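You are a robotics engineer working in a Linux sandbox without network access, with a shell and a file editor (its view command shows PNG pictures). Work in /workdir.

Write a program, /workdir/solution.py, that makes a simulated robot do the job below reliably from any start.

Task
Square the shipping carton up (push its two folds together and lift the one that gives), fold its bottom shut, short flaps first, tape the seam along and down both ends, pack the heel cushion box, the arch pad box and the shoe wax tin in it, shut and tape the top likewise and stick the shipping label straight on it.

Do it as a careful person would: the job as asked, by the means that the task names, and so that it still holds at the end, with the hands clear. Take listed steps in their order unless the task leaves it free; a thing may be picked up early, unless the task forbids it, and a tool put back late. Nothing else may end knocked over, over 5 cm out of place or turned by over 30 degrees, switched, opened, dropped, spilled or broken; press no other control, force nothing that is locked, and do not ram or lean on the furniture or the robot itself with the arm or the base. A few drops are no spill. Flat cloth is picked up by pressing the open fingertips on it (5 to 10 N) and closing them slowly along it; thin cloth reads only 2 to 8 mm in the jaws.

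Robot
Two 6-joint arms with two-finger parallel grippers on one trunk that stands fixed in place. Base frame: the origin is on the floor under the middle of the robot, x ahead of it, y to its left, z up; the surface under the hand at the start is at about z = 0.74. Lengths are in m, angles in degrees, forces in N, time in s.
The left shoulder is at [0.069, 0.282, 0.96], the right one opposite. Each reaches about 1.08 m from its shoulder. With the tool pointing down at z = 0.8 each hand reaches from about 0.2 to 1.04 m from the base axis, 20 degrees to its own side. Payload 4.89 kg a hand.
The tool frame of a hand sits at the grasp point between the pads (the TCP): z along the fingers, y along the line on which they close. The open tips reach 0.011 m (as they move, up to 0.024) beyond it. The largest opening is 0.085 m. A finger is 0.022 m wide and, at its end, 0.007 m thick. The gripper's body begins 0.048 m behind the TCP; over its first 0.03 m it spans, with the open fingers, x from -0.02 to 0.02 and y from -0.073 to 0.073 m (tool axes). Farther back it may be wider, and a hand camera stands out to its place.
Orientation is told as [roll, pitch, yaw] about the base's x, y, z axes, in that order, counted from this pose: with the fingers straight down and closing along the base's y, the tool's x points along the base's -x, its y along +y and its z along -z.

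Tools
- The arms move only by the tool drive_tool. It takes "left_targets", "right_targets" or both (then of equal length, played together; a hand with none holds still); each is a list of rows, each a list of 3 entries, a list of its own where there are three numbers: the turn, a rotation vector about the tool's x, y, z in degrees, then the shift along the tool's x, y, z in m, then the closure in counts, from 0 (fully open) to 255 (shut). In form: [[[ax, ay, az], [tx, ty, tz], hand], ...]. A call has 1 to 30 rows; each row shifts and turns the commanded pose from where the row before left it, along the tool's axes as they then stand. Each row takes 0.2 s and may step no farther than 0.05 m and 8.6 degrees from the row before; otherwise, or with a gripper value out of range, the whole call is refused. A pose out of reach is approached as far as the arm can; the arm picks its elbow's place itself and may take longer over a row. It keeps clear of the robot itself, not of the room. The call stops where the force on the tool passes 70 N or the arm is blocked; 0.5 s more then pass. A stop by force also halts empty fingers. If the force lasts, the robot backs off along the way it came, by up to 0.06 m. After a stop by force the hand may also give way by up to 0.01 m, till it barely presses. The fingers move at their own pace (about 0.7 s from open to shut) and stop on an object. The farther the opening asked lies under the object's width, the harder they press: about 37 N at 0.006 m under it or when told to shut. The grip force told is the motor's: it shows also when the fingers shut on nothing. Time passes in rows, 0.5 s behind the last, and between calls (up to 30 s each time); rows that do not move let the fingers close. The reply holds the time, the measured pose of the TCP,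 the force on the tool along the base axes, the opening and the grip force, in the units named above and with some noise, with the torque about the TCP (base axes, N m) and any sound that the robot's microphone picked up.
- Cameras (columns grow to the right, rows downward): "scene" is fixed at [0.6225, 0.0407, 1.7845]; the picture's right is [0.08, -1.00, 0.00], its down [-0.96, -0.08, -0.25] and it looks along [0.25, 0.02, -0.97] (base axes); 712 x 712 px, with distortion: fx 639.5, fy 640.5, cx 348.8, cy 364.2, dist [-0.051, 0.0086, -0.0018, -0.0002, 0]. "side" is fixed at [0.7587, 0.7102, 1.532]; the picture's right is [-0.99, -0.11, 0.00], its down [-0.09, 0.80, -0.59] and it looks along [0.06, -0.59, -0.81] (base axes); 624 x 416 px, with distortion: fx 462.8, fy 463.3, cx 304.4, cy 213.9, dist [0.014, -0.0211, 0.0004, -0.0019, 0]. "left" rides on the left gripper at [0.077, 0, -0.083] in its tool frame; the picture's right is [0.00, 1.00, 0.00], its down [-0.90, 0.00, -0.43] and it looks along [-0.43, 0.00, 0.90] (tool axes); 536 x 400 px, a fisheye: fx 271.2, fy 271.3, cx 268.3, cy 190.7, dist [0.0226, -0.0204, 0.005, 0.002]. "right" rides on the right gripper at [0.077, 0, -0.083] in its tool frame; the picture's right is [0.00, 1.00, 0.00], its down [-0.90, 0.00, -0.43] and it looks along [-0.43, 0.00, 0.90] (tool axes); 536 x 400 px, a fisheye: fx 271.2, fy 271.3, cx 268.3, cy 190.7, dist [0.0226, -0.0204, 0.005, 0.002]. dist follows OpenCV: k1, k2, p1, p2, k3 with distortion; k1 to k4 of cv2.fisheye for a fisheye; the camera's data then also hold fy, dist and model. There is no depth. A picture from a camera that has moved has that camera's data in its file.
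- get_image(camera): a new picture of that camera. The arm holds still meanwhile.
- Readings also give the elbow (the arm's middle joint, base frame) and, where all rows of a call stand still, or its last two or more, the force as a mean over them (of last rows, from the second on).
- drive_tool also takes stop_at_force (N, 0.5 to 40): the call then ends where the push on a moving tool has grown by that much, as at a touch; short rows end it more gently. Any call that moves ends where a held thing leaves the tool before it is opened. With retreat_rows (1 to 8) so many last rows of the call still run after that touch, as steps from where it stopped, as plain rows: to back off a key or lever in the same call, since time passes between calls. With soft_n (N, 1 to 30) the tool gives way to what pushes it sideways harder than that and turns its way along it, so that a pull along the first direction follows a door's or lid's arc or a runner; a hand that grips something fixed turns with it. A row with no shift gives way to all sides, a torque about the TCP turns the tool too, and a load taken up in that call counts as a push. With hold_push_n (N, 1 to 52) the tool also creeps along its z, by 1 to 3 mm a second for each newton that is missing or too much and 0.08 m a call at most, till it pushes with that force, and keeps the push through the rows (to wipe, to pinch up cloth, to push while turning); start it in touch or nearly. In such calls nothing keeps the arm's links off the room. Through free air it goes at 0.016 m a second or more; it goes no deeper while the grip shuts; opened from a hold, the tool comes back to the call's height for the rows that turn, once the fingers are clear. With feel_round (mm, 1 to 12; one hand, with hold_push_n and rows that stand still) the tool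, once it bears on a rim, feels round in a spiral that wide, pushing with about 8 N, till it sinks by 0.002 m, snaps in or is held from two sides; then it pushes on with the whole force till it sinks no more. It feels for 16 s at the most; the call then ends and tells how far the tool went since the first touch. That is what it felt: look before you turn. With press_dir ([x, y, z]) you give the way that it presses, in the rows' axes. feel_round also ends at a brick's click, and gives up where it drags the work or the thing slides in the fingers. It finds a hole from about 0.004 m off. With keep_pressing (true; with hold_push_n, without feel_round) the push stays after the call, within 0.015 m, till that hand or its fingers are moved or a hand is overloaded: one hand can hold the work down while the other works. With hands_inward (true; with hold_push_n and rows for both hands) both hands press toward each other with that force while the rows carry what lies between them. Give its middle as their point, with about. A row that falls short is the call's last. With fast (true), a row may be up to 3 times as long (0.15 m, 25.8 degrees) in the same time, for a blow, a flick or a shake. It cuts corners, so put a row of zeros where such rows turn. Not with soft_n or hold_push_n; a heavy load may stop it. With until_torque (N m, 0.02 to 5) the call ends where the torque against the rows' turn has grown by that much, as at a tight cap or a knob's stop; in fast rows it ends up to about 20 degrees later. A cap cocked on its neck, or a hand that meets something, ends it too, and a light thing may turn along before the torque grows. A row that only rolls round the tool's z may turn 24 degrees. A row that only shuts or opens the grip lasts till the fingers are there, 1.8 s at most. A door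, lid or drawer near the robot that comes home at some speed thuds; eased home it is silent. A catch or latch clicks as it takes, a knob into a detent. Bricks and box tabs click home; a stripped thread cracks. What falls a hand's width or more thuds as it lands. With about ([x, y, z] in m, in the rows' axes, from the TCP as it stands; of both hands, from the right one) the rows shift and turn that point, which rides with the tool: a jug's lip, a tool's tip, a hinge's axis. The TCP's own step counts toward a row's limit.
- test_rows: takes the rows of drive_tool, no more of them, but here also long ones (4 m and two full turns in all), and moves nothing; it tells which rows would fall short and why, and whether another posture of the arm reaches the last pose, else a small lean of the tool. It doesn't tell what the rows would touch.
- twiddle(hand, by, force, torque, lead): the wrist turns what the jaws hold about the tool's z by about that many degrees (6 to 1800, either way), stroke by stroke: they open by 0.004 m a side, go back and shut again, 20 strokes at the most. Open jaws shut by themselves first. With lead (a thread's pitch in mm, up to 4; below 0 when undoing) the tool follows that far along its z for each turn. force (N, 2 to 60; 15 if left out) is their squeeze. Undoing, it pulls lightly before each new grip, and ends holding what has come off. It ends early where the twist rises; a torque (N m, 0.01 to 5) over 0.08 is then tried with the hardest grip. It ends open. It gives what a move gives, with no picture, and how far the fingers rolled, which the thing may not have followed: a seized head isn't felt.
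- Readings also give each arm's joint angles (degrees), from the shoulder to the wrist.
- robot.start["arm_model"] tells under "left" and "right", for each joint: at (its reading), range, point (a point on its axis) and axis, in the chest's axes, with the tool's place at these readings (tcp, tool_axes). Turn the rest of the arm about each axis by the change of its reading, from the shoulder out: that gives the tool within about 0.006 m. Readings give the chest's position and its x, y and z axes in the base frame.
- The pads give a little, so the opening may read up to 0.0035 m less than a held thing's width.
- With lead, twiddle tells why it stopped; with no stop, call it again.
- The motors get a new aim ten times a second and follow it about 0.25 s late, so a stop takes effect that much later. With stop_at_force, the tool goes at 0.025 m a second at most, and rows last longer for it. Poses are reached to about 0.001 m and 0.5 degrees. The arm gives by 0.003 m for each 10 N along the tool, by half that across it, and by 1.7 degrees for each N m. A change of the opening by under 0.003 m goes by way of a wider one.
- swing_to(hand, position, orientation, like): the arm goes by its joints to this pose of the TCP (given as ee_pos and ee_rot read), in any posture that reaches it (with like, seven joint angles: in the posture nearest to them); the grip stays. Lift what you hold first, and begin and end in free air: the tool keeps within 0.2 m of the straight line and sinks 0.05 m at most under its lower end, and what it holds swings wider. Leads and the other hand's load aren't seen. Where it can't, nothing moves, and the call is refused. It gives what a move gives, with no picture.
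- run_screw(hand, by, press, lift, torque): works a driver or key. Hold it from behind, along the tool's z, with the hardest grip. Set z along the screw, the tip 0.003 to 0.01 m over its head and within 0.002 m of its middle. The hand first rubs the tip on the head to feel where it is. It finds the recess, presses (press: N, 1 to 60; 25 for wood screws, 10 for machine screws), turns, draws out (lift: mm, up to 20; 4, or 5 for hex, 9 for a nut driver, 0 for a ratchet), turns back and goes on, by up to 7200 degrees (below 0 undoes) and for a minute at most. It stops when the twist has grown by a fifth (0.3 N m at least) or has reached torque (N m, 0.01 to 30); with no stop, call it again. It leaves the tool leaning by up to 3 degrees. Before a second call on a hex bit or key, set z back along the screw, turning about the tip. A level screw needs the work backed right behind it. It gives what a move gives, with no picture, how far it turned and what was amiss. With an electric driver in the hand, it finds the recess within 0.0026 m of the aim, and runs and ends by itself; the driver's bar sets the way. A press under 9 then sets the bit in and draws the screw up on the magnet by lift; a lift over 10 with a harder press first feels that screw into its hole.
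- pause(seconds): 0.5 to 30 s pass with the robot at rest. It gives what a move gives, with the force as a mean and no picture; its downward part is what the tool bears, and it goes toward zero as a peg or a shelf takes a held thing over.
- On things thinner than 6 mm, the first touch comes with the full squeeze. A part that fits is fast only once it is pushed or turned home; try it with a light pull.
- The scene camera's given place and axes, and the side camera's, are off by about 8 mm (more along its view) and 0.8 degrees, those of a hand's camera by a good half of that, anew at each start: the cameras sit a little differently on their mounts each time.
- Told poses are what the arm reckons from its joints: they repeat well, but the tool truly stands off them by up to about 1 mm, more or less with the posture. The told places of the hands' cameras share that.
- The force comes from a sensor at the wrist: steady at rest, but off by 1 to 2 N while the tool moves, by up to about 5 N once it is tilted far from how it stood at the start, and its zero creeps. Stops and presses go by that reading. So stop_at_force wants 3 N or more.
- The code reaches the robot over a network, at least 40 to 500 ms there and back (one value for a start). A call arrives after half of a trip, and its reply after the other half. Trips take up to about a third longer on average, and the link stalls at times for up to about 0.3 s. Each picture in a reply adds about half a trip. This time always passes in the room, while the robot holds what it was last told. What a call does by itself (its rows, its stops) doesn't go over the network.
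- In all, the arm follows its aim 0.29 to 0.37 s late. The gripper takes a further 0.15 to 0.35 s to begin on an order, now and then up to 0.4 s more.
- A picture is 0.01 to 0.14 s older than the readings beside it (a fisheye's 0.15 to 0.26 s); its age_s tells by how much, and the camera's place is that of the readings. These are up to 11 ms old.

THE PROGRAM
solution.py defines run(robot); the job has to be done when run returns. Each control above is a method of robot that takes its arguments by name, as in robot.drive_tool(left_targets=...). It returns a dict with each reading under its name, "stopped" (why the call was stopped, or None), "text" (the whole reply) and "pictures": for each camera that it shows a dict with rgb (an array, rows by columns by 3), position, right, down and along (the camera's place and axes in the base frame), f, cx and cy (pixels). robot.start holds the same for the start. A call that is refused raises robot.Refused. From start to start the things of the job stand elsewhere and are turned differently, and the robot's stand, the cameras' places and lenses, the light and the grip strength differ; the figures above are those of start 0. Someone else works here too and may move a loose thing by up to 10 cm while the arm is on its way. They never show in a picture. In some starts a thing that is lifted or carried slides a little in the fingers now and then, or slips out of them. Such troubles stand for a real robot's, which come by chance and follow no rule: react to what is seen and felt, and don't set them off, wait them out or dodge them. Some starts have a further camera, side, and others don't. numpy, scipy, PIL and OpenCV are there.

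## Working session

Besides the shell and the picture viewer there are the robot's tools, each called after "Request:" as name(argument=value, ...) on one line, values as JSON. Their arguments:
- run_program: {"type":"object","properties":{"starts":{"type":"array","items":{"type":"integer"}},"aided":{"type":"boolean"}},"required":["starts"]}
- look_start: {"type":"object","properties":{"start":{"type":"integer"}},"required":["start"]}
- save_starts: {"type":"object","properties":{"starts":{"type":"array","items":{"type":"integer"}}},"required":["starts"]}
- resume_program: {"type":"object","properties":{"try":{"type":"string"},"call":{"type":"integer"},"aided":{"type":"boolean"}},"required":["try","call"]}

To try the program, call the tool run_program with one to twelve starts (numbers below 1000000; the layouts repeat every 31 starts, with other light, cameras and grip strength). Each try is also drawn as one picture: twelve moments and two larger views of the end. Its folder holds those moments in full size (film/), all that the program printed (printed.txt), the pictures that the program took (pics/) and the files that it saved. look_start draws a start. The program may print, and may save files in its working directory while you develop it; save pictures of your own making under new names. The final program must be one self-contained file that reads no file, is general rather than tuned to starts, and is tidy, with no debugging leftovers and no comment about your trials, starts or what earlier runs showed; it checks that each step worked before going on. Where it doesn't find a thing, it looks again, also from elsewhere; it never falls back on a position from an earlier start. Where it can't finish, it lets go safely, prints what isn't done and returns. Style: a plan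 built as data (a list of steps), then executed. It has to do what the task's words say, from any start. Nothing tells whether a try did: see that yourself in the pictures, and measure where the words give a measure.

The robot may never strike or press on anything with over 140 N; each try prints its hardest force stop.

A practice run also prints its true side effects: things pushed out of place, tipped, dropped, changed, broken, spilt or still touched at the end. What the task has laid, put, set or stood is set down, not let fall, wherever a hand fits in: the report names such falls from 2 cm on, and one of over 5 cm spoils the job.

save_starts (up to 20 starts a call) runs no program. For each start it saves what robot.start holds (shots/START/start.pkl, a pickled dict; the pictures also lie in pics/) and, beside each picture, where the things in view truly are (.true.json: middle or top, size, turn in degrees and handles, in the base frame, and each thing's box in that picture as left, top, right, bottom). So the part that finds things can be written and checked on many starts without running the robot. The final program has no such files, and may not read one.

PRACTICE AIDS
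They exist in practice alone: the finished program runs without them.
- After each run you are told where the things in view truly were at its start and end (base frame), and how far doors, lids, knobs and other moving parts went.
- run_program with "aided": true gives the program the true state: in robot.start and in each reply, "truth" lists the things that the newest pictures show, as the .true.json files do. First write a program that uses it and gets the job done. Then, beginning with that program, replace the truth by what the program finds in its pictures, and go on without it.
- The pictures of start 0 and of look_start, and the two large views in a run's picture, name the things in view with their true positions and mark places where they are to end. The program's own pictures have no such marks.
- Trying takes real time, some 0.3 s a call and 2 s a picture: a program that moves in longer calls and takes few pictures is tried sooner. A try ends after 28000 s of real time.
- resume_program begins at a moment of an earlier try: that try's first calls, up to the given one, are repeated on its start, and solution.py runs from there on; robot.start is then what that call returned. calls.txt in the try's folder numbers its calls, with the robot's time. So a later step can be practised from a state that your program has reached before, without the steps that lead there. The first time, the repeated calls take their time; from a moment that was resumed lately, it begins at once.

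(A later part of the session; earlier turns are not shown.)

```bash
cd /workdir; cat dev/core.py
```

```text
import re
from collections import Counter, defaultdict, namedtuple
from contextlib import suppress
from copy import copy
from itertools import product

import cv2
import numpy as np
from scipy.optimize import least_squares
from scipy.spatial.transform import Rotation

X, Y, Z = np.eye(3)
EYE = np.eye(3)
HANDS = ('left', 'right')
SIDE, OTHER = {'left': 1, 'right': -1}, {'left': 'right', 'right': 'left'}
TABLE = 0.74
OPEN = 0.085


class Failure(Exception):
    """A step did not work."""


def require(condition, complaint):
    if not condition:
        raise Failure(complaint)


# ---------------------------------------------------------------- geometry

def vec(*a):
    return np.array(a, float)


def unit(v):
    return np.asarray(v, float) / np.linalg.norm(v)


def cosd(a):
    return np.cos(np.radians(a))


def sind(a):
    return np.sin(np.radians(a))


def wrap(a, period=360):
    return (a + period / 2) % period - period / 2


def rot(axis, deg):
    return Rotation.from_rotvec(unit(axis) * np.radians(deg)).as_matrix()


def turn_between(a, b):
    """Rotation vector (degrees, in a's axes) that takes a to b."""
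    return np.degrees(Rotation.from_matrix(a.T @ b).as_rotvec())


def yawed(deg):
    c, s = cosd(deg), sind(deg)
    return np.array([[c, -s, 0], [s, c, 0], [0, 0, 1]])


def frame(z, x):
    z = unit(z)
    x = unit(x - z * (x @ z))
    return np.column_stack([x, np.cross(z, x), z])


DOWN = np.diag([-1., 1., -1.])


def tip_length(opening):
    """How far the fingertips reach beyond the grasp point."""
    return 0.024 - 0.057 * (1 - np.sqrt(1 - ((opening / 2 - 0.005) / 0.057) ** 2))


class Pose:
    """Place, axes and finger opening of a hand."""

    def __init__(self, p, R, o):
        self.p, self.R, self.o = np.asarray(p, float), R, o

    @staticmethod
    def tip(point, R, o=0.0):
        return Pose(point - R[:, 2] * tip_length(o), R, o)

    def __add__(self, shift):
        return Pose(self.p + shift, self.R, self.o)

    def __sub__(self, shift):
        return self + -shift

    def opened(self, o):
        return Pose(self.p, self.R, o)

    def back(self, distance):
        return self - distance * self.R[:, 2]

    def placed(self, origin, Q):
        return Pose(origin + Q @ self.p, Q @ self.R, self.o)

    def inverse(self):
        """Origin and axes of the outer frame as seen from the hand."""
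        return -self.p @ self.R, self.R.T


# -------------------------------------------------------------- kinematics

SHOULDER = vec(0.06, -0.42, 0.96)
UPPER, FORE, OFFSET, WRIST, TOOL = 0.425, 0.392, 0.134, 0.1, 0.242
LOW = vec(-100, -80, 13, -50, 14, -171)
HIGH = vec(100, 105, 155, 268, 166, 171)


def mirror(hand):
    return vec(1, -SIDE[hand] * 1., 1)


def joints(hand, pose):
    """Joint angles for a pose; out of reach, they leave their working range."""
    m = mirror(hand)
    x, z = pose.R[:, 0] * m, pose.R[:, 2] * m
    d = pose.p * m - TOOL * z - SHOULDER
    q1 = np.arctan2(d[1], d[0]) - np.arcsin(min(1, OFFSET / np.hypot(d[0], d[1])))
    a, n = vec(np.cos(q1), np.sin(q1), 0), vec(-np.sin(q1), np.cos(q1), 0)
    q5 = np.arccos(np.clip(z @ n, -1, 1))
    e = np.cross(z, n) / (np.sin(q5) + 1e-9)
    u, v = (d - WRIST * e) @ a, d[2] - WRIST * e[2]
    q3 = np.arccos(np.clip((u * u + v * v - UPPER ** 2 - FORE ** 2) / (2 * UPPER * FORE), -1, 1))
    q2 = np.arctan2(u, v) - np.arctan2(FORE * np.sin(q3), UPPER + FORE * np.cos(q3))
    q4 = (np.degrees(q2 + q3 - np.arctan2(e @ a, e[2])) + 166) % 360 - 76
    q6 = np.arctan2(np.cross(x, e) @ z, -e @ x)
    return np.degrees([q1, q2, q3, np.radians(q4), q5, q6])


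def slack(q):
    """Degrees by which the joints stay inside their working range."""
    return min((q - LOW).min(), (HIGH - q).min())


def chain(hand, q):
    """Tool place, tool axes and the arm's links (ends and radius) at these joint angles."""
    q1, q2, q3, q4, q5, q6 = np.radians(q)
    a, n = vec(np.cos(q1), np.sin(q1), 0), vec(-np.sin(q1), np.cos(q1), 0)
    elbow = SHOULDER + UPPER * (np.sin(q2) * a + np.cos(q2) * Z)
    w1 = elbow + FORE * (np.sin(q2 + q3) * a + np.cos(q2 + q3) * Z)
    phi = q2 + q3 - q4 + np.pi / 2
    e, f = np.sin(phi) * a + np.cos(phi) * Z, np.cos(phi) * a - np.sin(phi) * Z
    w = w1 + OFFSET * n + WRIST * e
    z = np.cos(q5) * n + np.sin(q5) * f
    x = -e * np.cos(q6) + (np.cos(q5) * f - np.sin(q5) * n) * -np.sin(q6)
    m = mirror(hand)
    ends = np.array([(SHOULDER + 0.138 * n, elbow + 0.138 * n), (elbow + 0.138 * n, elbow - 0.02 * n),
                     (elbow + 0.007 * n, w1 + 0.007 * n), (w1 - 0.02 * n, w1 + OFFSET * n),
                     (w1 + OFFSET * n - 0.02 * e, w), (w - 0.02 * z, w + 0.11 * z)]) * m
    x, z = x * m, z * m
    return w * m + TOOL * z, np.column_stack([x, np.cross(z, x), z]), ends


LINK_BALLS = [(i, t, r) for i, (count, r) in enumerate(
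    ((9, .06), (4, .06), (11, .046), (5, .046), (4, .044), (5, .042))) for t in np.linspace(0, 1, count)]
LINK_INDEX, LINK_SHARE, LINK_RADIUS = (np.array(c) for c in zip(*LINK_BALLS))


def balls_along(a, b, r, spacing=1.0):
    a, b = np.array(a, float), np.array(b, float)
    count = int(np.linalg.norm(b - a) / max(r * spacing, 0.008)) + 2
    return np.c_[np.linspace(a, b, count), np.full(count, r)]


def hand_balls(o, known={}):
    """The gripper and its camera as balls (x, y, z, radius) in the tool frame."""
    o = round(o, 3)
    if o not in known:
        t, k = tip_length(o), o / OPEN
        parts = [((0, 0, -0.14), (0, 0, -0.105), 0.0385), ((0, -0.02, -0.082), (0, 0.02, -0.082), 0.02),
                 ((0.084, 0, -0.098), (0.084, 0, -0.098), 0.024), ((0.03, 0, -0.125), (0.08, 0, -0.115), 0.012)]
        for s in (-1, 1):
            for x in (-0.007, 0.007):
                knee = (x, s * (o / 2 + 0.0257), t - 0.051)
                parts += [((x, s * (o / 2 + 0.0035), t - 0.004), (x, s * (o / 2 + 0.0035), t - 0.036), 0.004),
                          ((x, s * (o / 2 + 0.007), t - 0.035), knee, 0.006),
                          (knee, (x, s * (0.0552 + 0.007 * k), -0.0635 - 0.024 * k ** 1.5), 0.007),
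                          ((2 * x, s * (o / 2 + 0.0077), t - 0.0445), (2 * x, s * 0.0132, -0.0775), 0.006)]
        known[o] = np.vstack([balls_along(*part, spacing=1.5) for part in parts])
    return known[o]


def moved_balls(balls, origin, R):
    return np.c_[origin + balls[:, :3] @ R.T, balls[:, 3]]


def arm_balls(hand, q, o, load=None):
    p, R, ends = chain(hand, q)
    links = ends[LINK_INDEX, 0] + (ends[LINK_INDEX, 1] - ends[LINK_INDEX, 0]) * LINK_SHARE[:, None]
    tool = hand_balls(o) if load is None else np.vstack([hand_balls(o), load])
    return np.vstack([np.c_[links, LINK_RADIUS], moved_balls(tool, p, R)])


def ball_gap(a, b):
    square = (a[:, :3] ** 2).sum(1)[:, None] + (b[:, :3] ** 2).sum(1) - 2 * a[:, :3] @ b[:, :3].T
    return (np.sqrt(np.maximum(square, 0)) - a[:, 3:] - b[:, 3]).min()


class Blocks:
    """The boxes or cylinders that enclose some prisms, each given by the corners of its floor and its lid."""

    def __init__(self, prisms):
        self.R = np.array([frame(high[0] - low[0], low[1] - low[0]) for low, high in prisms])
        local = [corners.reshape(-1, 3) @ R for corners, R in zip(prisms, self.R)]
        low, high = np.array([p.min(0) for p in local]), np.array([p.max(0) for p in local])
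        self.middle, self.half = (low + high)[:, None] / 2, (high - low)[:, None] / 2
        self.cylinders = [i for i, corners in enumerate(prisms) if corners.shape[1] > 4]

    def gap(self, balls):
        d = np.abs(balls[:, :3] @ self.R - self.middle)
        for i in self.cylinders:
            d[i, :, 0], d[i, :, 1] = np.hypot(d[i, :, 0], d[i, :, 1]), 0
        d -= self.half
        return (np.sqrt((np.maximum(d, 0) ** 2).sum(2)) + np.minimum(d.max(2), 0) - balls[:, 3]).min()


# ------------------------------------------------------------------ motion

ROW_SHIFT, ROW_TURN, MAX_ROWS = 0.048, 8.4, 30
AXIAL_GIVE, SIDE_GIVE = 0.00035, 0.00044
JOINT_WEIGHT = vec(1.6, 1.6, 1.2, 1, 1, 0.8)
PARKED = {hand: Pose(vec(0.62, 0.42 * SIDE[hand], 1.08), DOWN, OPEN) for hand in HANDS}


def line(a, b, step=ROW_SHIFT, turn=ROW_TURN, count=None):
    """Poses from a (left out) to b."""
    spin = turn_between(a.R, b.R)
    count = count or row_count(a, b, step, turn)
    return [Pose(a.p + (b.p - a.p) * f, a.R @ Rotation.from_rotvec(np.radians(spin * f)).as_matrix(), b.o)
            for f in np.arange(1, count + 1) / count]


def row_count(a, b, step=ROW_SHIFT, turn=ROW_TURN):
    need = max(np.linalg.norm(b.p - a.p) / step, np.linalg.norm(turn_between(a.R, b.R)) / turn)
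    return max(1, int(np.ceil(need - 1e-6)))


class Rig:
    """The two arms, with a model of what stands around them."""

    def __init__(self, robot):
        self.robot = robot
        self.reading = robot.start
        self.room, self.sounds = {}, ''
        self.load = dict.fromkeys(HANDS)
        self.aim = {h: self.measured(h) for h in HANDS}
        self.random = np.random.default_rng(1)

    def measured(self, hand):
        angles = Rotation.from_euler('xyz', self.reading[hand + '_ee_rot'], degrees=True)
        return Pose(self.reading[hand + '_ee_pos'], angles.as_matrix() @ DOWN, self.opening(hand))

    def opening(self, hand):
        return float(np.clip(self.reading[hand + '_opening'], 0, OPEN))

    def force(self, hand):
        return np.array(self.reading[hand + '_contact_force'])

    def torque(self, hand):
        return np.array(self.reading[hand + '_ft_torque'])

    def heard(self, sound):
        return re.search(r'\b%s\b' % sound, self.sounds) is not None

    def pause(self, seconds=0.5):
        self.reading = self.robot.pause(seconds=seconds)

    def settle(self, free_hands):
        """Lets the arms come to rest. A stop leaves their aim a little uncertain; a hand in free air shows it."""
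        self.pause()
        for hand in free_hands:
            aim, measured = self.aim[hand], self.measured(hand)
            if row_count(aim, measured, 0.0015, 0.8) > 1:
                self.aim[hand] = measured.opened(aim.o)

    def play(self, tracks, may_stop=False, **options):
        """Drives the hands through their rows of poses; tells whether they got through unstopped."""
        length, first = max(len(t) for t in tracks.values()), 0
        while first < length:
            targets, meant, last = {}, dict(self.aim), min(first + MAX_ROWS, length)
            for hand, track in tracks.items():
                rows, at = [], self.aim[hand]
                for i in range(first, last):
                    to = track[min(i, len(track) - 1)]
                    rows.append([turn_between(at.R, to.R).round(4).tolist(), (at.R.T @ (to.p - at.p)).round(6).tolist(),
                                 int(np.clip(round(255 * (1 - to.o / OPEN)), 0, 255))])
                    at = to
                targets[hand + '_targets'], meant[hand] = rows, at
            self.reading = self.robot.drive_tool(**targets, **options)
            self.aim.update(meant)
            self.sounds += ''.join(re.findall(r'heard:(.*)', self.reading['text']))
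            stopped, short = self.reading['stopped'], 'out of reach' in self.reading['text']
            for hand in HANDS:
                if stopped or hand + ' hand out of reach' in self.reading['text']:
                    self.aim[hand] = self.measured(hand).opened(self.aim[hand].o)
            require(not short, 'a hand fell short of its aim')
            if stopped:
                row = re.search(r'row (\d+) \((left|right) hand\): the held thing left', stopped)
                if row and self.load[row[2]] is None:
                    first = min(first + int(row[1]), length - 1)
                    rest = [{h: tracks[h][min(i, len(tracks[h]) - 1)] if h in tracks else meant[h] for h in HANDS}
                            for i in range(first, length)]
                    return self.move(*rest, may_stop=may_stop, **options)
                require(may_stop or 'stop_at_force' in options, 'a move was ' + stopped.split(';')[0])
                return False
            first = last
        return True

    def move(self, *stations, step=ROW_SHIFT, turn=ROW_TURN, dwell=0, **options):
        """Straight moves through stations, each a dict of hand: pose."""
        hands = [h for h in HANDS if any(h in s for s in stations)]
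        tracks = {h: [self.aim[h]] for h in hands}
        for station in stations:
            pairs = {h: (tracks[h][-1], station.get(h, tracks[h][-1])) for h in hands}
            count = max(row_count(a, b, step, turn) for a, b in pairs.values())
            for h, (a, b) in pairs.items():
                tracks[h] += line(a, b, count=count)
        return self.play({h: t[1:] + t[-1:] * dwell for h, t in tracks.items()}, **options)

    def grip(self, **openings):
        return self.move({h: self.aim[h].opened(o) for h, o in openings.items()}, may_stop=True)

    def bear_down(self, hand, force, idle):
        """Adjusts a hand that presses downward until it does so with about this force."""
        for _ in range(3):
            missing = force - (self.force(hand) - idle)[2]
            if abs(missing) > 3:
                self.move({hand: self.aim[hand] - Z * np.clip(missing * AXIAL_GIVE, -0.004, 0.004)}, dwell=2)

    def body(self, hand, pose=None):
        pose = pose or self.aim[hand]
        return arm_balls(hand, joints(hand, pose), pose.o, self.load[hand])

    def room_gap(self, balls, ignore=()):
        return min(blocks.gap(balls) for name, blocks in self.room.items() if name not in ignore)

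    def leeway(self, stations, ignore=(), floor=-1.0):
        """The least gap at these stations; a degree that a joint has to spare counts as 2 mm."""
        least = 1.0
        for station in stations:
            for hand, pose in station.items():
                least = min(least, slack(joints(hand, pose)) * 0.002)
            if least > floor:
                bodies = [self.body(hand, pose) for hand, pose in station.items()]
                least = min(least, self.room_gap(np.vstack(bodies), ignore), ball_gap(*bodies) if len(bodies) > 1 else 1)
            if least <= floor:
                break
        return least

    def choose(self, options, stations, ignore=(), enough=0.02):
        """The first option whose stations leave enough leeway, else the one that leaves most."""
        best, most = None, -1.0
        for option in options:
            leeway = self.leeway(stations(option), ignore, most)
            if leeway > most:
                best, most = option, leeway
            if most >= enough:
                break
        require(most > -0.002, 'there is no room for the arms')
        return best

    def travel(self, goals, margin=0.025):
        """Brings hands to their goal poses, clear of the room and of each other; an idle hand makes way if it must."""
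        for hand, goal in goals.items():
            require(slack(joints(hand, goal)) > -6, 'a pose is out of reach for the %s hand' % hand)
        idle = [h for h in HANDS if h not in goals and self.load[h] is None and self.room_gap(self.body(h)) > 0.03]
        for order in (list(goals), idle + list(goals)[::-1]):
            where, tracks = dict(self.aim), {}
            for hand in order:
                other, goal = OTHER[hand], goals.get(hand, PARKED[hand])
                way = self.find_way(hand, where[hand], goal, self.body(other, where[other]), margin)
                if way is None:
                    break
                tracks[hand], where[hand] = way, goal
            else:
                return self.play(self.interleave(tracks, margin))
        raise Failure('no clear way for the arms')

    def interleave(self, tracks, margin):
        """Lets the second hand start as early as it can without meeting the first."""
        if len(tracks) < 2:
            return tracks
        (a, first), (b, second) = tracks.items()
        balls_a, balls_b = [self.body(a, p) for p in first], [self.body(b, p) for p in second]
        least = min(margin, ball_gap(balls_a[-1], balls_b[-1]), ball_gap(self.body(a), self.body(b))) - 0.003
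        for wait in range(0, len(first), 3):
            if all(ball_gap(balls_a[min(i + wait, len(first) - 1)], balls_b[min(i, len(second) - 1)]) > least
                   for i in range(max(len(second), len(first) - wait))):
                break
        else:
            wait = len(first)
        return {a: first, b: [self.aim[b]] * wait + second}

    def find_way(self, hand, start, goal, other, margin):
        """Rows of poses from start to goal, found in joint space; None if there is no way."""
        def gaps(q, o):
            balls = arm_balls(hand, q, o, self.load[hand])
            return np.array([ball_gap(balls, other)] + [blocks.gap(balls) for blocks in self.room.values()])

        def clear(q):
            ease = min(np.abs(q - q0).max(), np.abs(q - q1).max()) * 0.002
            return all((gaps(q, o) >= np.minimum(margin, least + ease)).all() for o in openings)

        def free(a, b):
            count = int(np.abs((b - a) * JOINT_WEIGHT).max() / 2.5) + 2
            shares = np.linspace(0, 1, count)[1:]
            return all(clear(a + (b - a) * f) for f in np.r_[shares[2::4], np.delete(shares, np.s_[2::4])])

        def length(path):
            return sum(np.linalg.norm((b - a) * JOINT_WEIGHT) for a, b in zip(path, path[1:]))

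        def escapes(pose):
            shifts = [Z * 0.04, Z * 0.1, Z * 0.2, Z * 0.3, -0.07 * pose.R[:, 2], -0.14 * pose.R[:, 2] + 0.05 * Z,
                      vec(-0.1, 0, 0.12), vec(-0.15, 0.1 * SIDE[hand], 0.22), vec(0, 0.1 * SIDE[hand], 0.1)]
            found = [joints(hand, pose + s) for s in shifts]
            return [joints(hand, pose)] + [q for q in found if slack(q) > 0]

        q0, q1 = joints(hand, start), joints(hand, goal)
        openings = {start.o, goal.o} if self.load[hand] is None else {self.opening(hand)}
        least = np.min([gaps(q, o) for q in (q0, q1) for o in openings], axis=0) - 0.003
        if least[0] < -0.003:
            return None
        outs = [q for q in escapes(start) if free(q0, q)]
        ins = [q for q in escapes(goal) if free(q, q1)]
        paths = sorted(([q0, a, b, q1] for a in outs for b in ins), key=length)
        path = next((p for p in paths if free(p[1], p[2])), None)
        for _ in range(400 if path is None and outs and ins else 0):
            a, b = outs[self.random.integers(len(outs))], ins[self.random.integers(len(ins))]
            middle = (a + b) / 2 + self.random.normal(0, 1, 6) * vec(15, 15, 18, 25, 25, 30)
            if slack(middle) > 0 and clear(middle) and free(a, middle) and free(middle, b):
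                path = [q0, a, middle, b, q1]
                break
        if path is None:
            return None
        rows, last = [], start
        fine = [a + (b - a) * f for a, b in zip(path, path[1:])
                for f in np.linspace(0, 1, int(np.abs((b - a) * JOINT_WEIGHT).max() / 0.7) + 2)[1:]]
        poses = [Pose(*chain(hand, q)[:2], goal.o) for q in fine[:-1]] + [goal]
        corners = [np.abs(q[None] - np.array(path[1:-1])).max(1).min() < 1e-9 for q in fine]
        for pose, following, corner in zip(poses, poses[1:], corners):
            if row_count(last, following) > 1 or (corner and row_count(last, pose, 0.01, 2) > 1):
                rows.append(pose)
                last = pose
        return rows + line(last, goal)
```

```bash
cd /workdir; cat dev/scene.py; cat dev/dbg.py; cat tools/dd.py; ls runs/043_start120 runs/043_start120/film | head -50
```

```text
# ------------------------------------------------------------------ looking

CAMERA_AT = vec(0.077, 0, -0.083)
BENCH = Blocks([block(vec(1.1, 0, TABLE - 0.1), (1.05, 3, 0.2))])
UNSEEN_THINGS = Blocks([block(vec(1.1, 0, TABLE), (1.05, 3, 0.3))])
WHOLE_BENCH = vec(0.8, 0, TABLE), (0.24, 0.6)
AZIMUTHS = {'left': (150, 110, 185, 80), 'right': (235, 265, 200, 290)}


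def camera_pose(eye, target, o=OPEN):
    """The pose in which a hand's camera looks from eye at target, past the fingers."""
    z = unit(target - eye)
    R = frame(z, -z * (1, 1, 0)) @ rot(Y, 19)
    return Pose(eye - R @ CAMERA_AT, R, o)


def back_of_bench(x, y):
    """What the arms keep out of: the instruction card and the stand, behind x and to the right of y."""
    return Blocks([block(vec(x + 0.2, y - 1, 0.9), (0.4, 2, 0.32)), block(vec(1.35, 0, 0.9), (0.4, 3, 0.32))])


class Bench:
    """The things of the job, and the looking that keeps their places up to date."""

    def __init__(self, rig):
        self.rig, self.mats = rig, {}
        self.fixes = {name: np.zeros(6) for name in CAMERA_SLACK}
        self.carton = Carton('carton', 0.8, 0.03, 0, 2, *FLAPS_OPEN, LYING)
        self.gun = Gun('tape gun', 0, 0, 90)
        self.feeder = Feeder('label feeder', 0, 0, 0, FEEDER_HEIGHT)
        self.board = OrderBoard('order board')
        self.goods = {article.name: article for article in (
            Article('heel cushion box', (0.11, 0.052, 0.036), 'blue'),
            Article('arch pad box', (0.12, 0.046, 0.03), 'yellow'),
            Tin('shoe wax tin', (0.055, 0.055, 0.025), 'red'))}
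        self.things, self.settled, self.missing, self.sightings = [], [], [], []
        self.surveyed, self.side = False, 0
        self.back = back_of_bench(1.02, 1.0)
        rig.room = {'bench': UNSEEN_THINGS, 'back': self.back}

    def map_room(self):
        self.rig.room = {thing.name: Blocks([part.corners for part in thing.parts()]) for thing in self.things}
        self.rig.room.update(bench=BENCH, back=self.back)

    def shoot(self, *cameras):
        rig = self.rig
        rig.settle([hand for hand in HANDS if hand in cameras and rig.load[hand] is None])
        arms = [arm_balls(h, joints(h, rig.measured(h)), rig.opening(h)) for h in HANDS]
        loaded = np.vstack(arms + [rig.body(h) for h in HANDS])
        return [View(name, rig.robot.get_image(camera=name)['pictures'][name],
                     np.vstack(arms) if name in HANDS else loaded, self.fixes, self.mats) for name in cameras]

    def others(self, thing):
        return [part for other in self.things if other is not thing for part in other.parts()]

    def is_packed(self, article):
        local = (article.foot() - self.carton.foot()) @ self.carton.top()[1]
        return self.carton.tipped == TOP_UP and (np.abs(local[:2]) < (LENGTH / 2, WIDTH / 2)).all()

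    def floor_under(self, article):
        on_board = (np.abs((article.foot() - self.board.foot()) @ self.board.axes()) < ORDER_BOARD / 2).all()
        return 2 * BOARD if self.is_packed(article) else ORDER_BOARD[2] * (on_board or not self.surveyed)

    def locate(self, thing, views, rigid=False, region=None):
        """Fits a thing to the views, near its last place or anywhere in a region; tells whether it is there.

        A rigid fit only follows a thing of known shape, and leaves one that is out of view where it was."""
        others = self.others(thing)

        def fits(places):
            return [refine(thing, place, views, others, rigid) for place in places]

        if region:
            fit, areas = Fit(thing.place, 0, 0, 0), [(np.r_[region[0][:2], thing.place[2:]], region[1])]
        else:
            fit, *rivals = fits([thing.place] + ([] if rigid else thing.other_shapes()))
            if rigid and fit.seen < 25:
                return True
            fit = best_fit(fit, rivals, 0.05)
            areas = [(place, (0.13, 0.13)) for place in (fit.place, *thing.elsewhere)]
        for area in areas:
            if fit.share < 0.75:
                fit = best_fit(fit, [found for found in fits(search(thing, views, *area)) if found.firmness >= 6], 0.1)
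        if fit.share < thing.least_share - 0.1 * rigid or (fit.firmness < 6 and not rigid):
            return False
        thing.place, thing.elsewhere = fit.place, []
        if isinstance(thing, Article):
            thing.place[3] = self.floor_under(thing)
        return True

    def notice(self, thing, views):
        """Takes note if a thing that happens to be in view has been moved."""
        fit = refine(thing, thing.place, views, self.others(thing), rigid=True)
        if fit.seen > 40 and (fit.share < 0.6 or not thing.is_near(fit.place, 0.01, 5)):
            self.locate(thing, views)

    def viewpoints(self, target, hands, turn=0, azimuths=AZIMUTHS, away=0.26, up=0.32):
        """Poses from which the hands' cameras see a point."""
        rig, goals = self.rig, {}
        for hand in hands:
            other = OTHER[hand]
            beside = {other: goals.get(other, rig.aim[other])} if other in goals or other not in hands else {}
            poses = [camera_pose(target + yawed(a) @ X * away * far + Z * up, target)
                     for far in (1, 0.7) for a in np.roll(azimuths[hand], -turn)]
            with suppress(Failure):
                goals[hand] = rig.choose(poses, lambda pose: [{hand: pose, **beside}])
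        require(goals, 'there is no room to look from')
        return goals

    def find(self, thing):
        """Looks at a thing with the empty hands, from other sides if it isn't found; returns the views."""
        self.map_room()
        for turn in range(3):
            goals = self.viewpoints(thing.middle(), [h for h in HANDS if self.rig.load[h] is None], turn + self.side)
            self.rig.travel(goals)
            views = self.shoot('scene', *goals)
            if self.locate(thing, views) or (turn and self.locate(thing, views, region=WHOLE_BENCH)):
                for other in self.things:
                    if other is not thing and other not in self.settled + self.missing:
                        self.notice(other, views)
                self.map_room()
                return views
        raise Failure('the %s is not to be seen' % thing.name)

    def approach(self, thing, goals, margin=0.025):
        """Brings hands to poses near a thing and makes sure that it is still there; returns the views."""
        before = thing.place.copy()
        self.rig.travel(goals, margin)
        views = self.shoot('scene', *goals)
        stayed = self.locate(thing, views, rigid=True) and thing.is_near(before, 0.012, 5)
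        self.map_room()
        if not stayed:
            self.missing.append(thing)
            raise Failure('the %s is no longer where it was' % thing.name)
        return views

    def calibrate(self, views):
        """Adds views of the carton, as it stands now, to those that tell how the cameras sit."""
        model = copy(self.carton)
        self.sightings.append((model, views, self.others(self.carton)))
        calibrate(self.sightings, self.fixes)
        self.carton.place = model.place.copy()

    def survey(self):
        """Finds everything on the bench, and with the flat carton's help how the cameras sit."""
        rig, carton = self.rig, self.carton
        self.things = []
        self.fixes.update({name: np.zeros(6) for name in CAMERA_SLACK})
        rig.travel({h: camera_pose(vec(0.55, 0.03 + 0.3 * SIDE[h], 1.2), vec(0.82, 0.03 + 0.28 * SIDE[h], TABLE))
                    for h in HANDS})
        views = self.shoot('scene', *HANDS)
        carton.place = search(carton, views, np.r_[0.8, 0.03, 0, carton.place[3:]], (0.14, 0.26), 1)[0]
        for turn in (1, 2):
            azimuths = {'left': (105, 160, 130), 'right': (200, 255, 230)}
            rig.travel(self.viewpoints(carton.foot(), HANDS, turn - 1 + self.side, azimuths, 0.24, 0.37))
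            views += self.shoot(*HANDS)
        self.sightings = []
        self.calibrate(views)
        require(refine(carton, carton.place, views).share > 0.75, 'the flat carton is not to be seen')
        self.things.append(carton)
        for side, things in ((-1, [self.gun, self.feeder]), (1, self.goods.values())):
            for thing in things:
                self.seek(thing, views, (carton.foot() + Y * 0.35 * side, (0.22, 0.26)))
        self.seek(self.board, views, (np.median([article.foot() for article in self.goods.values()], axis=0), (0.06, 0.06)))
        self.back = back_of_bench(max(1.02, self.gun.place[0] + 0.07), carton.place[1] + 0.27)
        self.surveyed = True
        self.map_room()

    def seek(self, thing, views, region):
        """Finds a thing in a region: in these views, or else from other sides."""
        hand, turn = HANDS[int(region[0][1] < 0)], 0
        while not self.locate(thing, views, region=region):
            require(turn < 3, 'the %s is not to be seen' % thing.name)
            self.rig.travel(self.viewpoints(region[0], [hand], turn, up=0.4))
            views, turn = self.shoot('scene', hand), turn + 1
        self.things.append(thing)


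# ==== development harness (not part of the final program)
import sys, pickle, base64, zlib, time, traceback
from copy import deepcopy
_log = open('log.txt', 'w')
_print = print
def log(*a): _log.write(' '.join(str(v) for v in a) + '\n'); _log.flush()
def print(*a): _print(*a); log('PRINT', *a)
np.set_printoptions(precision=1, suppress=True, linewidth=200)
FALLBACK = False
RESUME = None
D = dict(n=0, truth={}, views=[], fits=[], states={})
def mm(v): return ' '.join('%.1f' % (x * 1000) for x in v)
def nn(v, f='%.1f'): return ' '.join(f % x for x in v)
def caller():
    f = sys._getframe(2); tag = ''
    while f.f_code.co_name in ('play', 'move', 'travel', 'grip', 'roll', 'lay', 'approach', 'pause', 'shoot', 'find', 'bear_down', '<listcomp>', 'call', '_shoot'):
        if f.f_code.co_name in ('travel', 'grip', 'approach', 'find'): tag += '/' + f.f_code.co_name[:2]
        f = f.f_back
    return '%s:%d%s' % (f.f_code.co_name, f.f_lineno, tag)
class Spy:
    def __init__(s, robot): s.r = robot; s.start = robot.start; s.Refused = robot.Refused
    def __getattr__(s, name):
        def call(**kw):
            who = caller(); l = getattr(s.r, name)(**kw); D['n'] += 1
            if l.get('truth'):
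                for t in l['truth']: D['truth'][t['name']] = t
                D['fresh'] = {t['name'] for t in l['truth']} | D.get('fresh', set())
            if name == 'get_image': return l
            D['fresh'] = set()
            hs = [h for h in HANDS if h + '_targets' in kw]
            if name == 'pause' and kw['seconds'] < 0.6: return l
            out = '%3d %5.1f %s[%d]' % (D['n'], l['t'], who, len(kw[hs[0] + '_targets']) if hs else 0)
            for h in hs or HANDS:
                out += ' |%s %s F%s o%.1f' % (h[0], nn(np.array(l[h + '_ee_pos']) * 1000, '%.0f'), nn(l[h + '_contact_force']), l[h + '_opening'] * 1000)
            if who.startswith(('take', 'tape')) and 'right' in hs: out += ' T%s g%.0f' % (nn(l['right_ft_torque'], '%.2f'), l['right_grip_force'])
            if l.get('stopped'): out += ' STOP ' + str(l['stopped'])[8:60]
            for ln in l['text'].split('\n'):
                if 'heard' in ln or 'reach' in ln: out += ' ' + ln[:150]
            log(out)
            return l
        return call
def true_place(th):
    T = D['truth']
    if isinstance(th, Carton):
        g = lambda n: T.get('shipping carton ' + n)
        if 'shipping carton' not in D['fresh'] or not (g('back wall') and g('left wall') and g('right wall')): return None
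        mid = (np.array(T['shipping carton']['centre']) + g('back wall')['centre']) / 2
        a = np.array(g('left wall')['centre']) - g('right wall')['centre']
        end = 'bottom' if th.tipped == BOTTOM_UP else 'top'
        fl = [np.mean([(g('%s %s flap' % (s, end)) or {'now': np.nan})['now'] for s in ss]) for ss in (('left', 'right'), ('front', 'back'))] if th.is_standing() else [0, 0]
        return np.r_[mid[:2], np.degrees(np.arctan2(-a[0], a[1])), g('left wall')['now'], fl, th.tipped]
    name = {'tape gun': 'red tape gun', 'label feeder': 'shipping label', 'label': 'shipping label'}.get(th.name, th.name)
    if name not in D['fresh']: return None
    t = T[name]; c = np.array(t['centre']); y = t['yaw']
    if isinstance(th, Gun): c = c - yawed(y) @ vec(-0.1425, 0.0515, 0)
    if isinstance(th, Label): y += 90
    if isinstance(th, Feeder) and abs(c[2] - 0.815) > 0.003: return None
    y = th.place[2] + wrap(y - th.place[2], 180 if not isinstance(th, Gun) else 360)
    if isinstance(th, Tin): y = th.place[2]
    return np.r_[c[:2], y, th.place[3:]]
_settle = Rig.settle
def settle(self, hands):
    before = dict(self.aim); _settle(self, hands)
    for h in hands:
        if self.aim[h] is not before[h]: log('   SYNC', h, mm(self.aim[h].p - before[h].p), nn(turn_between(before[h].R, self.aim[h].R)))
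Rig.settle = settle
def tell():
    o = []
    for n, t in D['truth'].items():
        if n not in D['fresh']: continue
        m = n.replace('shipping ', '').replace('carton ', '')
        if 'now' in t:
            if abs(t['now']) > 0.6 and 'back wall' not in m and 'right wall' not in m: o.append('%s=%.0f' % (''.join(w[0] for w in m.split()), t['now']))
        elif n == 'shipping carton': o.append('z%.0f tilt%s' % (t['centre'][2] * 1000, t.get('tilt')))
    return ' '.join(sorted(o))
_View = View.__init__
def _view_init(self, name, picture, arms, fixes, mats):
    self.index = len(D['views'])
    D['views'].append(dict(name=name, call=D['n'], picture={k: v for k, v in picture.items() if k != 'rgb'}, arms=arms.astype(np.float32), mats=dict(mats)))
    _View(self, name, picture, arms, fixes, mats)
View.__init__ = _view_init
_refine = refine
def refine(thing, place, views, others=(), *a, **k):
    fit = _refine(thing, place, views, others, *a, **k)
    D['last'] = D.get('last', []) + [fit]
    if isinstance(thing, Held):
        D['fits'].append(dict(call=D['n'], thing=deepcopy(thing), views=[v.index for v in views], others=others, fixes=deepcopy(views[0].fixes), truth=deepcopy(D['truth'])))
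        log('   HELD#%d' % (len(D['fits']) - 1), thing.name, mm(fit.place[:3]), '%.1f share %.2f firm %.0f seen %d' % (fit.place[3], fit.share, fit.firmness, fit.seen))
    return fit
_locate = Bench.locate
def locate(self, thing, views, *a, **k):
    D['last'] = []; before = thing.place.copy(); c0 = time.process_time()
    rec = dict(call=D['n'], thing=deepcopy(thing), views=[v.index for v in views], others=self.others(thing), fixes=deepcopy(self.fixes), args=(a, k))
    ok = _locate(self, thing, views, *a, **k)
    tp = true_place(thing); rec.update(true=tp, result=thing.place.copy(), ok=ok); D['fits'].append(rec)
    fit = next((f for f in D['last'] if f.place is thing.place), None) or max(D['last'], key=lambda f: f.share)
    out = '   %s#%d %s %s %s | sh %.2f fm %.0f n %d fits %d cpu %.1f' % ('loc' if ok else 'NOTFOUND', len(D['fits']) - 1, thing.name[:9], mm(thing.place[:2]), nn(thing.place[2:] * ([1, 1000] if len(thing.place) == 4 else 1)), fit.share, fit.firmness, fit.seen, len(D['last']), time.process_time() - c0)
    bad = False
    if tp is not None:
        e = thing.place - tp; out += ' | err %s %s' % (mm(e[:2]), nn(e[2:6] if isinstance(thing, Carton) else e[2:3]))
        bad = np.linalg.norm(e[:2]) > 0.007 or abs(e[2]) > 4 or (isinstance(thing, Carton) and (abs(e[3]) > 6 or np.abs(e[4:6]).max() > 25))
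        if isinstance(thing, Carton): out += ' ' + tell()
        if bad: out += ' BAD'
        if FALLBACK and (bad or (not ok and not k.get('region'))): thing.place = tp; ok = True; out += ' ->truth'
    if bad or not ok or isinstance(thing, Carton) or not any(thing is t for t in self.things) or np.linalg.norm(thing.place[:2] - before[:2]) > 0.003: log(out)
    return ok
Bench.locate = locate
_contrast = View.tape_contrast
def _tc(self, points, normal):
    c = _contrast(self, points, normal); D.setdefault('tc', []).append('%s%s' % ('|' * (self.name == 'scene'), '-' if c is None else '%.0f' % (c * 100))); return c
View.tape_contrast = _tc
_require = require
def require(condition, complaint):
    _require(condition, complaint)
_choose = Rig.choose
def choose(self, options, stations, ignore=(), enough=0.02):
    o = _choose(self, options, stations, ignore, enough)
    if not isinstance(o, Pose) and self.leeway(stations(o), ignore) < 0.02: log('      choose', o if not isinstance(o, tuple) else [v for v in o if np.isscalar(v)], '%.3f' % self.leeway(stations(o), ignore))
    return o
Rig.choose = choose
class _P(pickle.Pickler):
    def persistent_id(s, o):
        if isinstance(o, Spy): return 'robot'
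        if isinstance(o, View): return 'none'
        if isinstance(o, type) and globals().get(o.__name__) is o and o.__module__ == Job.__module__: return 'cls:' + o.__name__
        if isinstance(o, dict) and 'pictures' in o and 'left_ee_pos' in o: return 'reading'
def freeze(o):
    import io; b = io.BytesIO(); _P(b).dump(o); return b.getvalue()
def thaw(b, robot=None):
    import io
    class U(pickle.Unpickler):
        def persistent_load(s, i): return None if i == 'none' else robot if i == 'robot' else robot and robot.start if i == 'reading' else globals()[i[4:]]
    return U(io.BytesIO(b)).load()
def dump():
    b = freeze({k: D[k] for k in ('views', 'fits', 'states')}); open('dump.pkl', 'wb').write(b)
def _watched(number, step):
    def action(job, *a):
        D['states'][D['n']] = (number, freeze(job)); dump()
        log('== step', number, step.title, 'after call', D['n'], 'rss', __import__('resource').getrusage(0).ru_maxrss >> 10)
        try: return step.action(job, *a)
        except Exception as e:
            log('FAILURE', e, [(f.name, f.lineno) for f in traceback.extract_tb(e.__traceback__)][1:]); raise
        finally:
            if D.get('tc'): log('   tape', ' '.join(D.pop('tc')))
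    return step._replace(action=action)
PLAN = [_watched(i, s) for i, s in enumerate(PLAN)]
_run, _Job = run, Job.__init__
def run(robot):
    global PLAN
    spy = Spy(robot)
    if RESUME:
        D['n'], number, blob = pickle.loads(zlib.decompress(base64.b64decode(RESUME)))
        def init(self, robot):
            _Job(self, robot); self.__dict__.update(thaw(blob, spy).__dict__); self.bench.calibrate = lambda views: None
        Job.__init__ = init; PLAN = PLAN[number:]
    if globals().get('LAST_STEP'): PLAN = PLAN[:len(PLAN) - (STEPS - 1 - LAST_STEP)]
    try: _run(spy)
    except Exception: log(traceback.format_exc()); raise
    finally: dump()
STEPS = len(PLAN)
# helpers to replay the vision of a logged run: R=Run('029_start2'); R.view(i); R.fit(i)
import pickle,io,sys,glob,os,time
from copy import deepcopy
exec(compile(''.join(open('/workdir/dev/%s.py'%n).read() for n in('core','sight','scene','job')),'solution.py','exec'))
np.set_printoptions(precision=1,suppress=True,linewidth=200)
def thaw(b):
    class U(pickle.Unpickler):
        def persistent_load(s,i): return None if i in('robot','reading','none') else globals()[i[4:]]
    return U(io.BytesIO(b)).load()
class Run:
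    def __init__(s,name):
        s.name=name; s.dir='/workdir/runs/'+name; s.d=thaw(open(s.dir+'/dump.pkl','rb').read()); s.cache={}
        s.files=sorted((f for f in glob.glob(s.dir+'/pics/*.png') if '/000_' not in f),key=lambda f:int(os.path.basename(f).split('_')[0]))
        s.files=s.files[-len(s.d['views']):]; s.fits=s.d['fits']
    def index(s,call): return [i for i,v in enumerate(s.d['views']) if v['call']>=call][0]
    def rgb(s,i): return cv2.imread(s.files[i])[...,::-1].copy()
    def view(s,i,fixes):
        v=s.d['views'][i]; assert v['name'] in s.files[i],(v['name'],s.files[i])
        rgb=s.rgb(i); w=View(v['name'],dict(v['picture'],rgb=rgb),v['arms'].astype(float),fixes,dict(v['mats'])); w.rgb=rgb; return w
    def fit(s,i):
        f=s.fits[i]; return deepcopy(f['thing']),[s.view(j,f['fixes']) for j in f['views']],f['others'],f
def draw(view,parts,others=(),reach=0.004,scale=2):
    im=cv2.resize(view.rgb,None,fx=scale,fy=scale,interpolation=cv2.INTER_CUBIC).astype(np.float32)
    im*=0.6+0.4*cv2.resize(view.free,im.shape[1::-1])[...,None]; im=im.clip(0,255).astype(np.uint8)
    for m in measured_marks([view],parts,others,reach) if parts else ():
        for p,e,f,s in zip(view.project(m.points),m.edge,m.found,m.seen):
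            P=lambda q:(int((q[0]+.5)*scale*16-8),int((q[1]+.5)*scale*16-8))
            if abs(p).max()>3000: continue
            cv2.circle(im,P(p),20,(255,255,255) if f else (255,0,0) if s else (0,0,255),-1,cv2.LINE_AA,4)
            if f: cv2.circle(im,P(e),14,(255,0,255),-1,cv2.LINE_AA,4)
    return im
def montage(ims,cols,name='a'):
    h=max(i.shape[0] for i in ims); w=max(i.shape[1] for i in ims)
    ims=[np.pad(i,((0,h-i.shape[0]),(0,w-i.shape[1]),(0,0))) for i in ims]
    while len(ims)%cols: ims.append(ims[0]*0)
    cv2.imwrite(f'/workdir/v/{name}.png',np.vstack([np.hstack(ims[i:i+cols]) for i in range(0,len(ims),cols)])[...,::-1])
def around(view,im,P,half,scale=2):
    u=(view.project(P)*scale).astype(int); im=np.pad(im,((half*3,half*3),(half*3,half*3),(0,0))); u=np.clip(u,-half,np.array(im.shape[1::-1])-5*half)+half*3
    return im[u[1]-half:u[1]+half,u[0]-half:u[0]+half]
def rectify(view,origin,u,v,ur,vr,res=0.0005):
    U,V=np.meshgrid(np.arange(*ur,res),np.arange(*vr,res)); P=origin+U[...,None]*u+V[...,None]*v
    im=cv2.remap(view.rgb,view.project(P).astype(np.float32),None,cv2.INTER_CUBIC)
    for t in np.arange(np.ceil(vr[0]*100),vr[1]*100): im[int((t/100-vr[0])/res),:8 if t%5 else 20]=(255,255,255)
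    return im
def walls(R,i,which=(1,2)):
    th,views,others,f=R.fit(i); th.place=f['true'] if f['true'] is not None else f['result']; o,Q=th.top(); ims=[]
    for v,end in zip([views[k] for k in which],(1,-1)): ims.append(rectify(v,o+Q[:,0]*end*HALF_LENGTH,Q[:,1],-Z,(-0.07,0.07),(-0.02,0.125)))
    return ims+[rectify(views[which[0]],o,Q[:,1],Q[:,0],(-0.14,0.14),(-0.145,0.145),0.001)]
runs/043_start120:
calls.txt
dump.pkl
film
film.png
log.txt
pics
printed.txt
solution.py

runs/043_start120/film:
00_0s.png
01_103s.png
02_278s.png
03_446s.png
04_661s.png
05_821s.png
06_914s.png
07_982s.png
08_1100s.png
09_1162s.png
10_1295s.png
11_1309s.png
```

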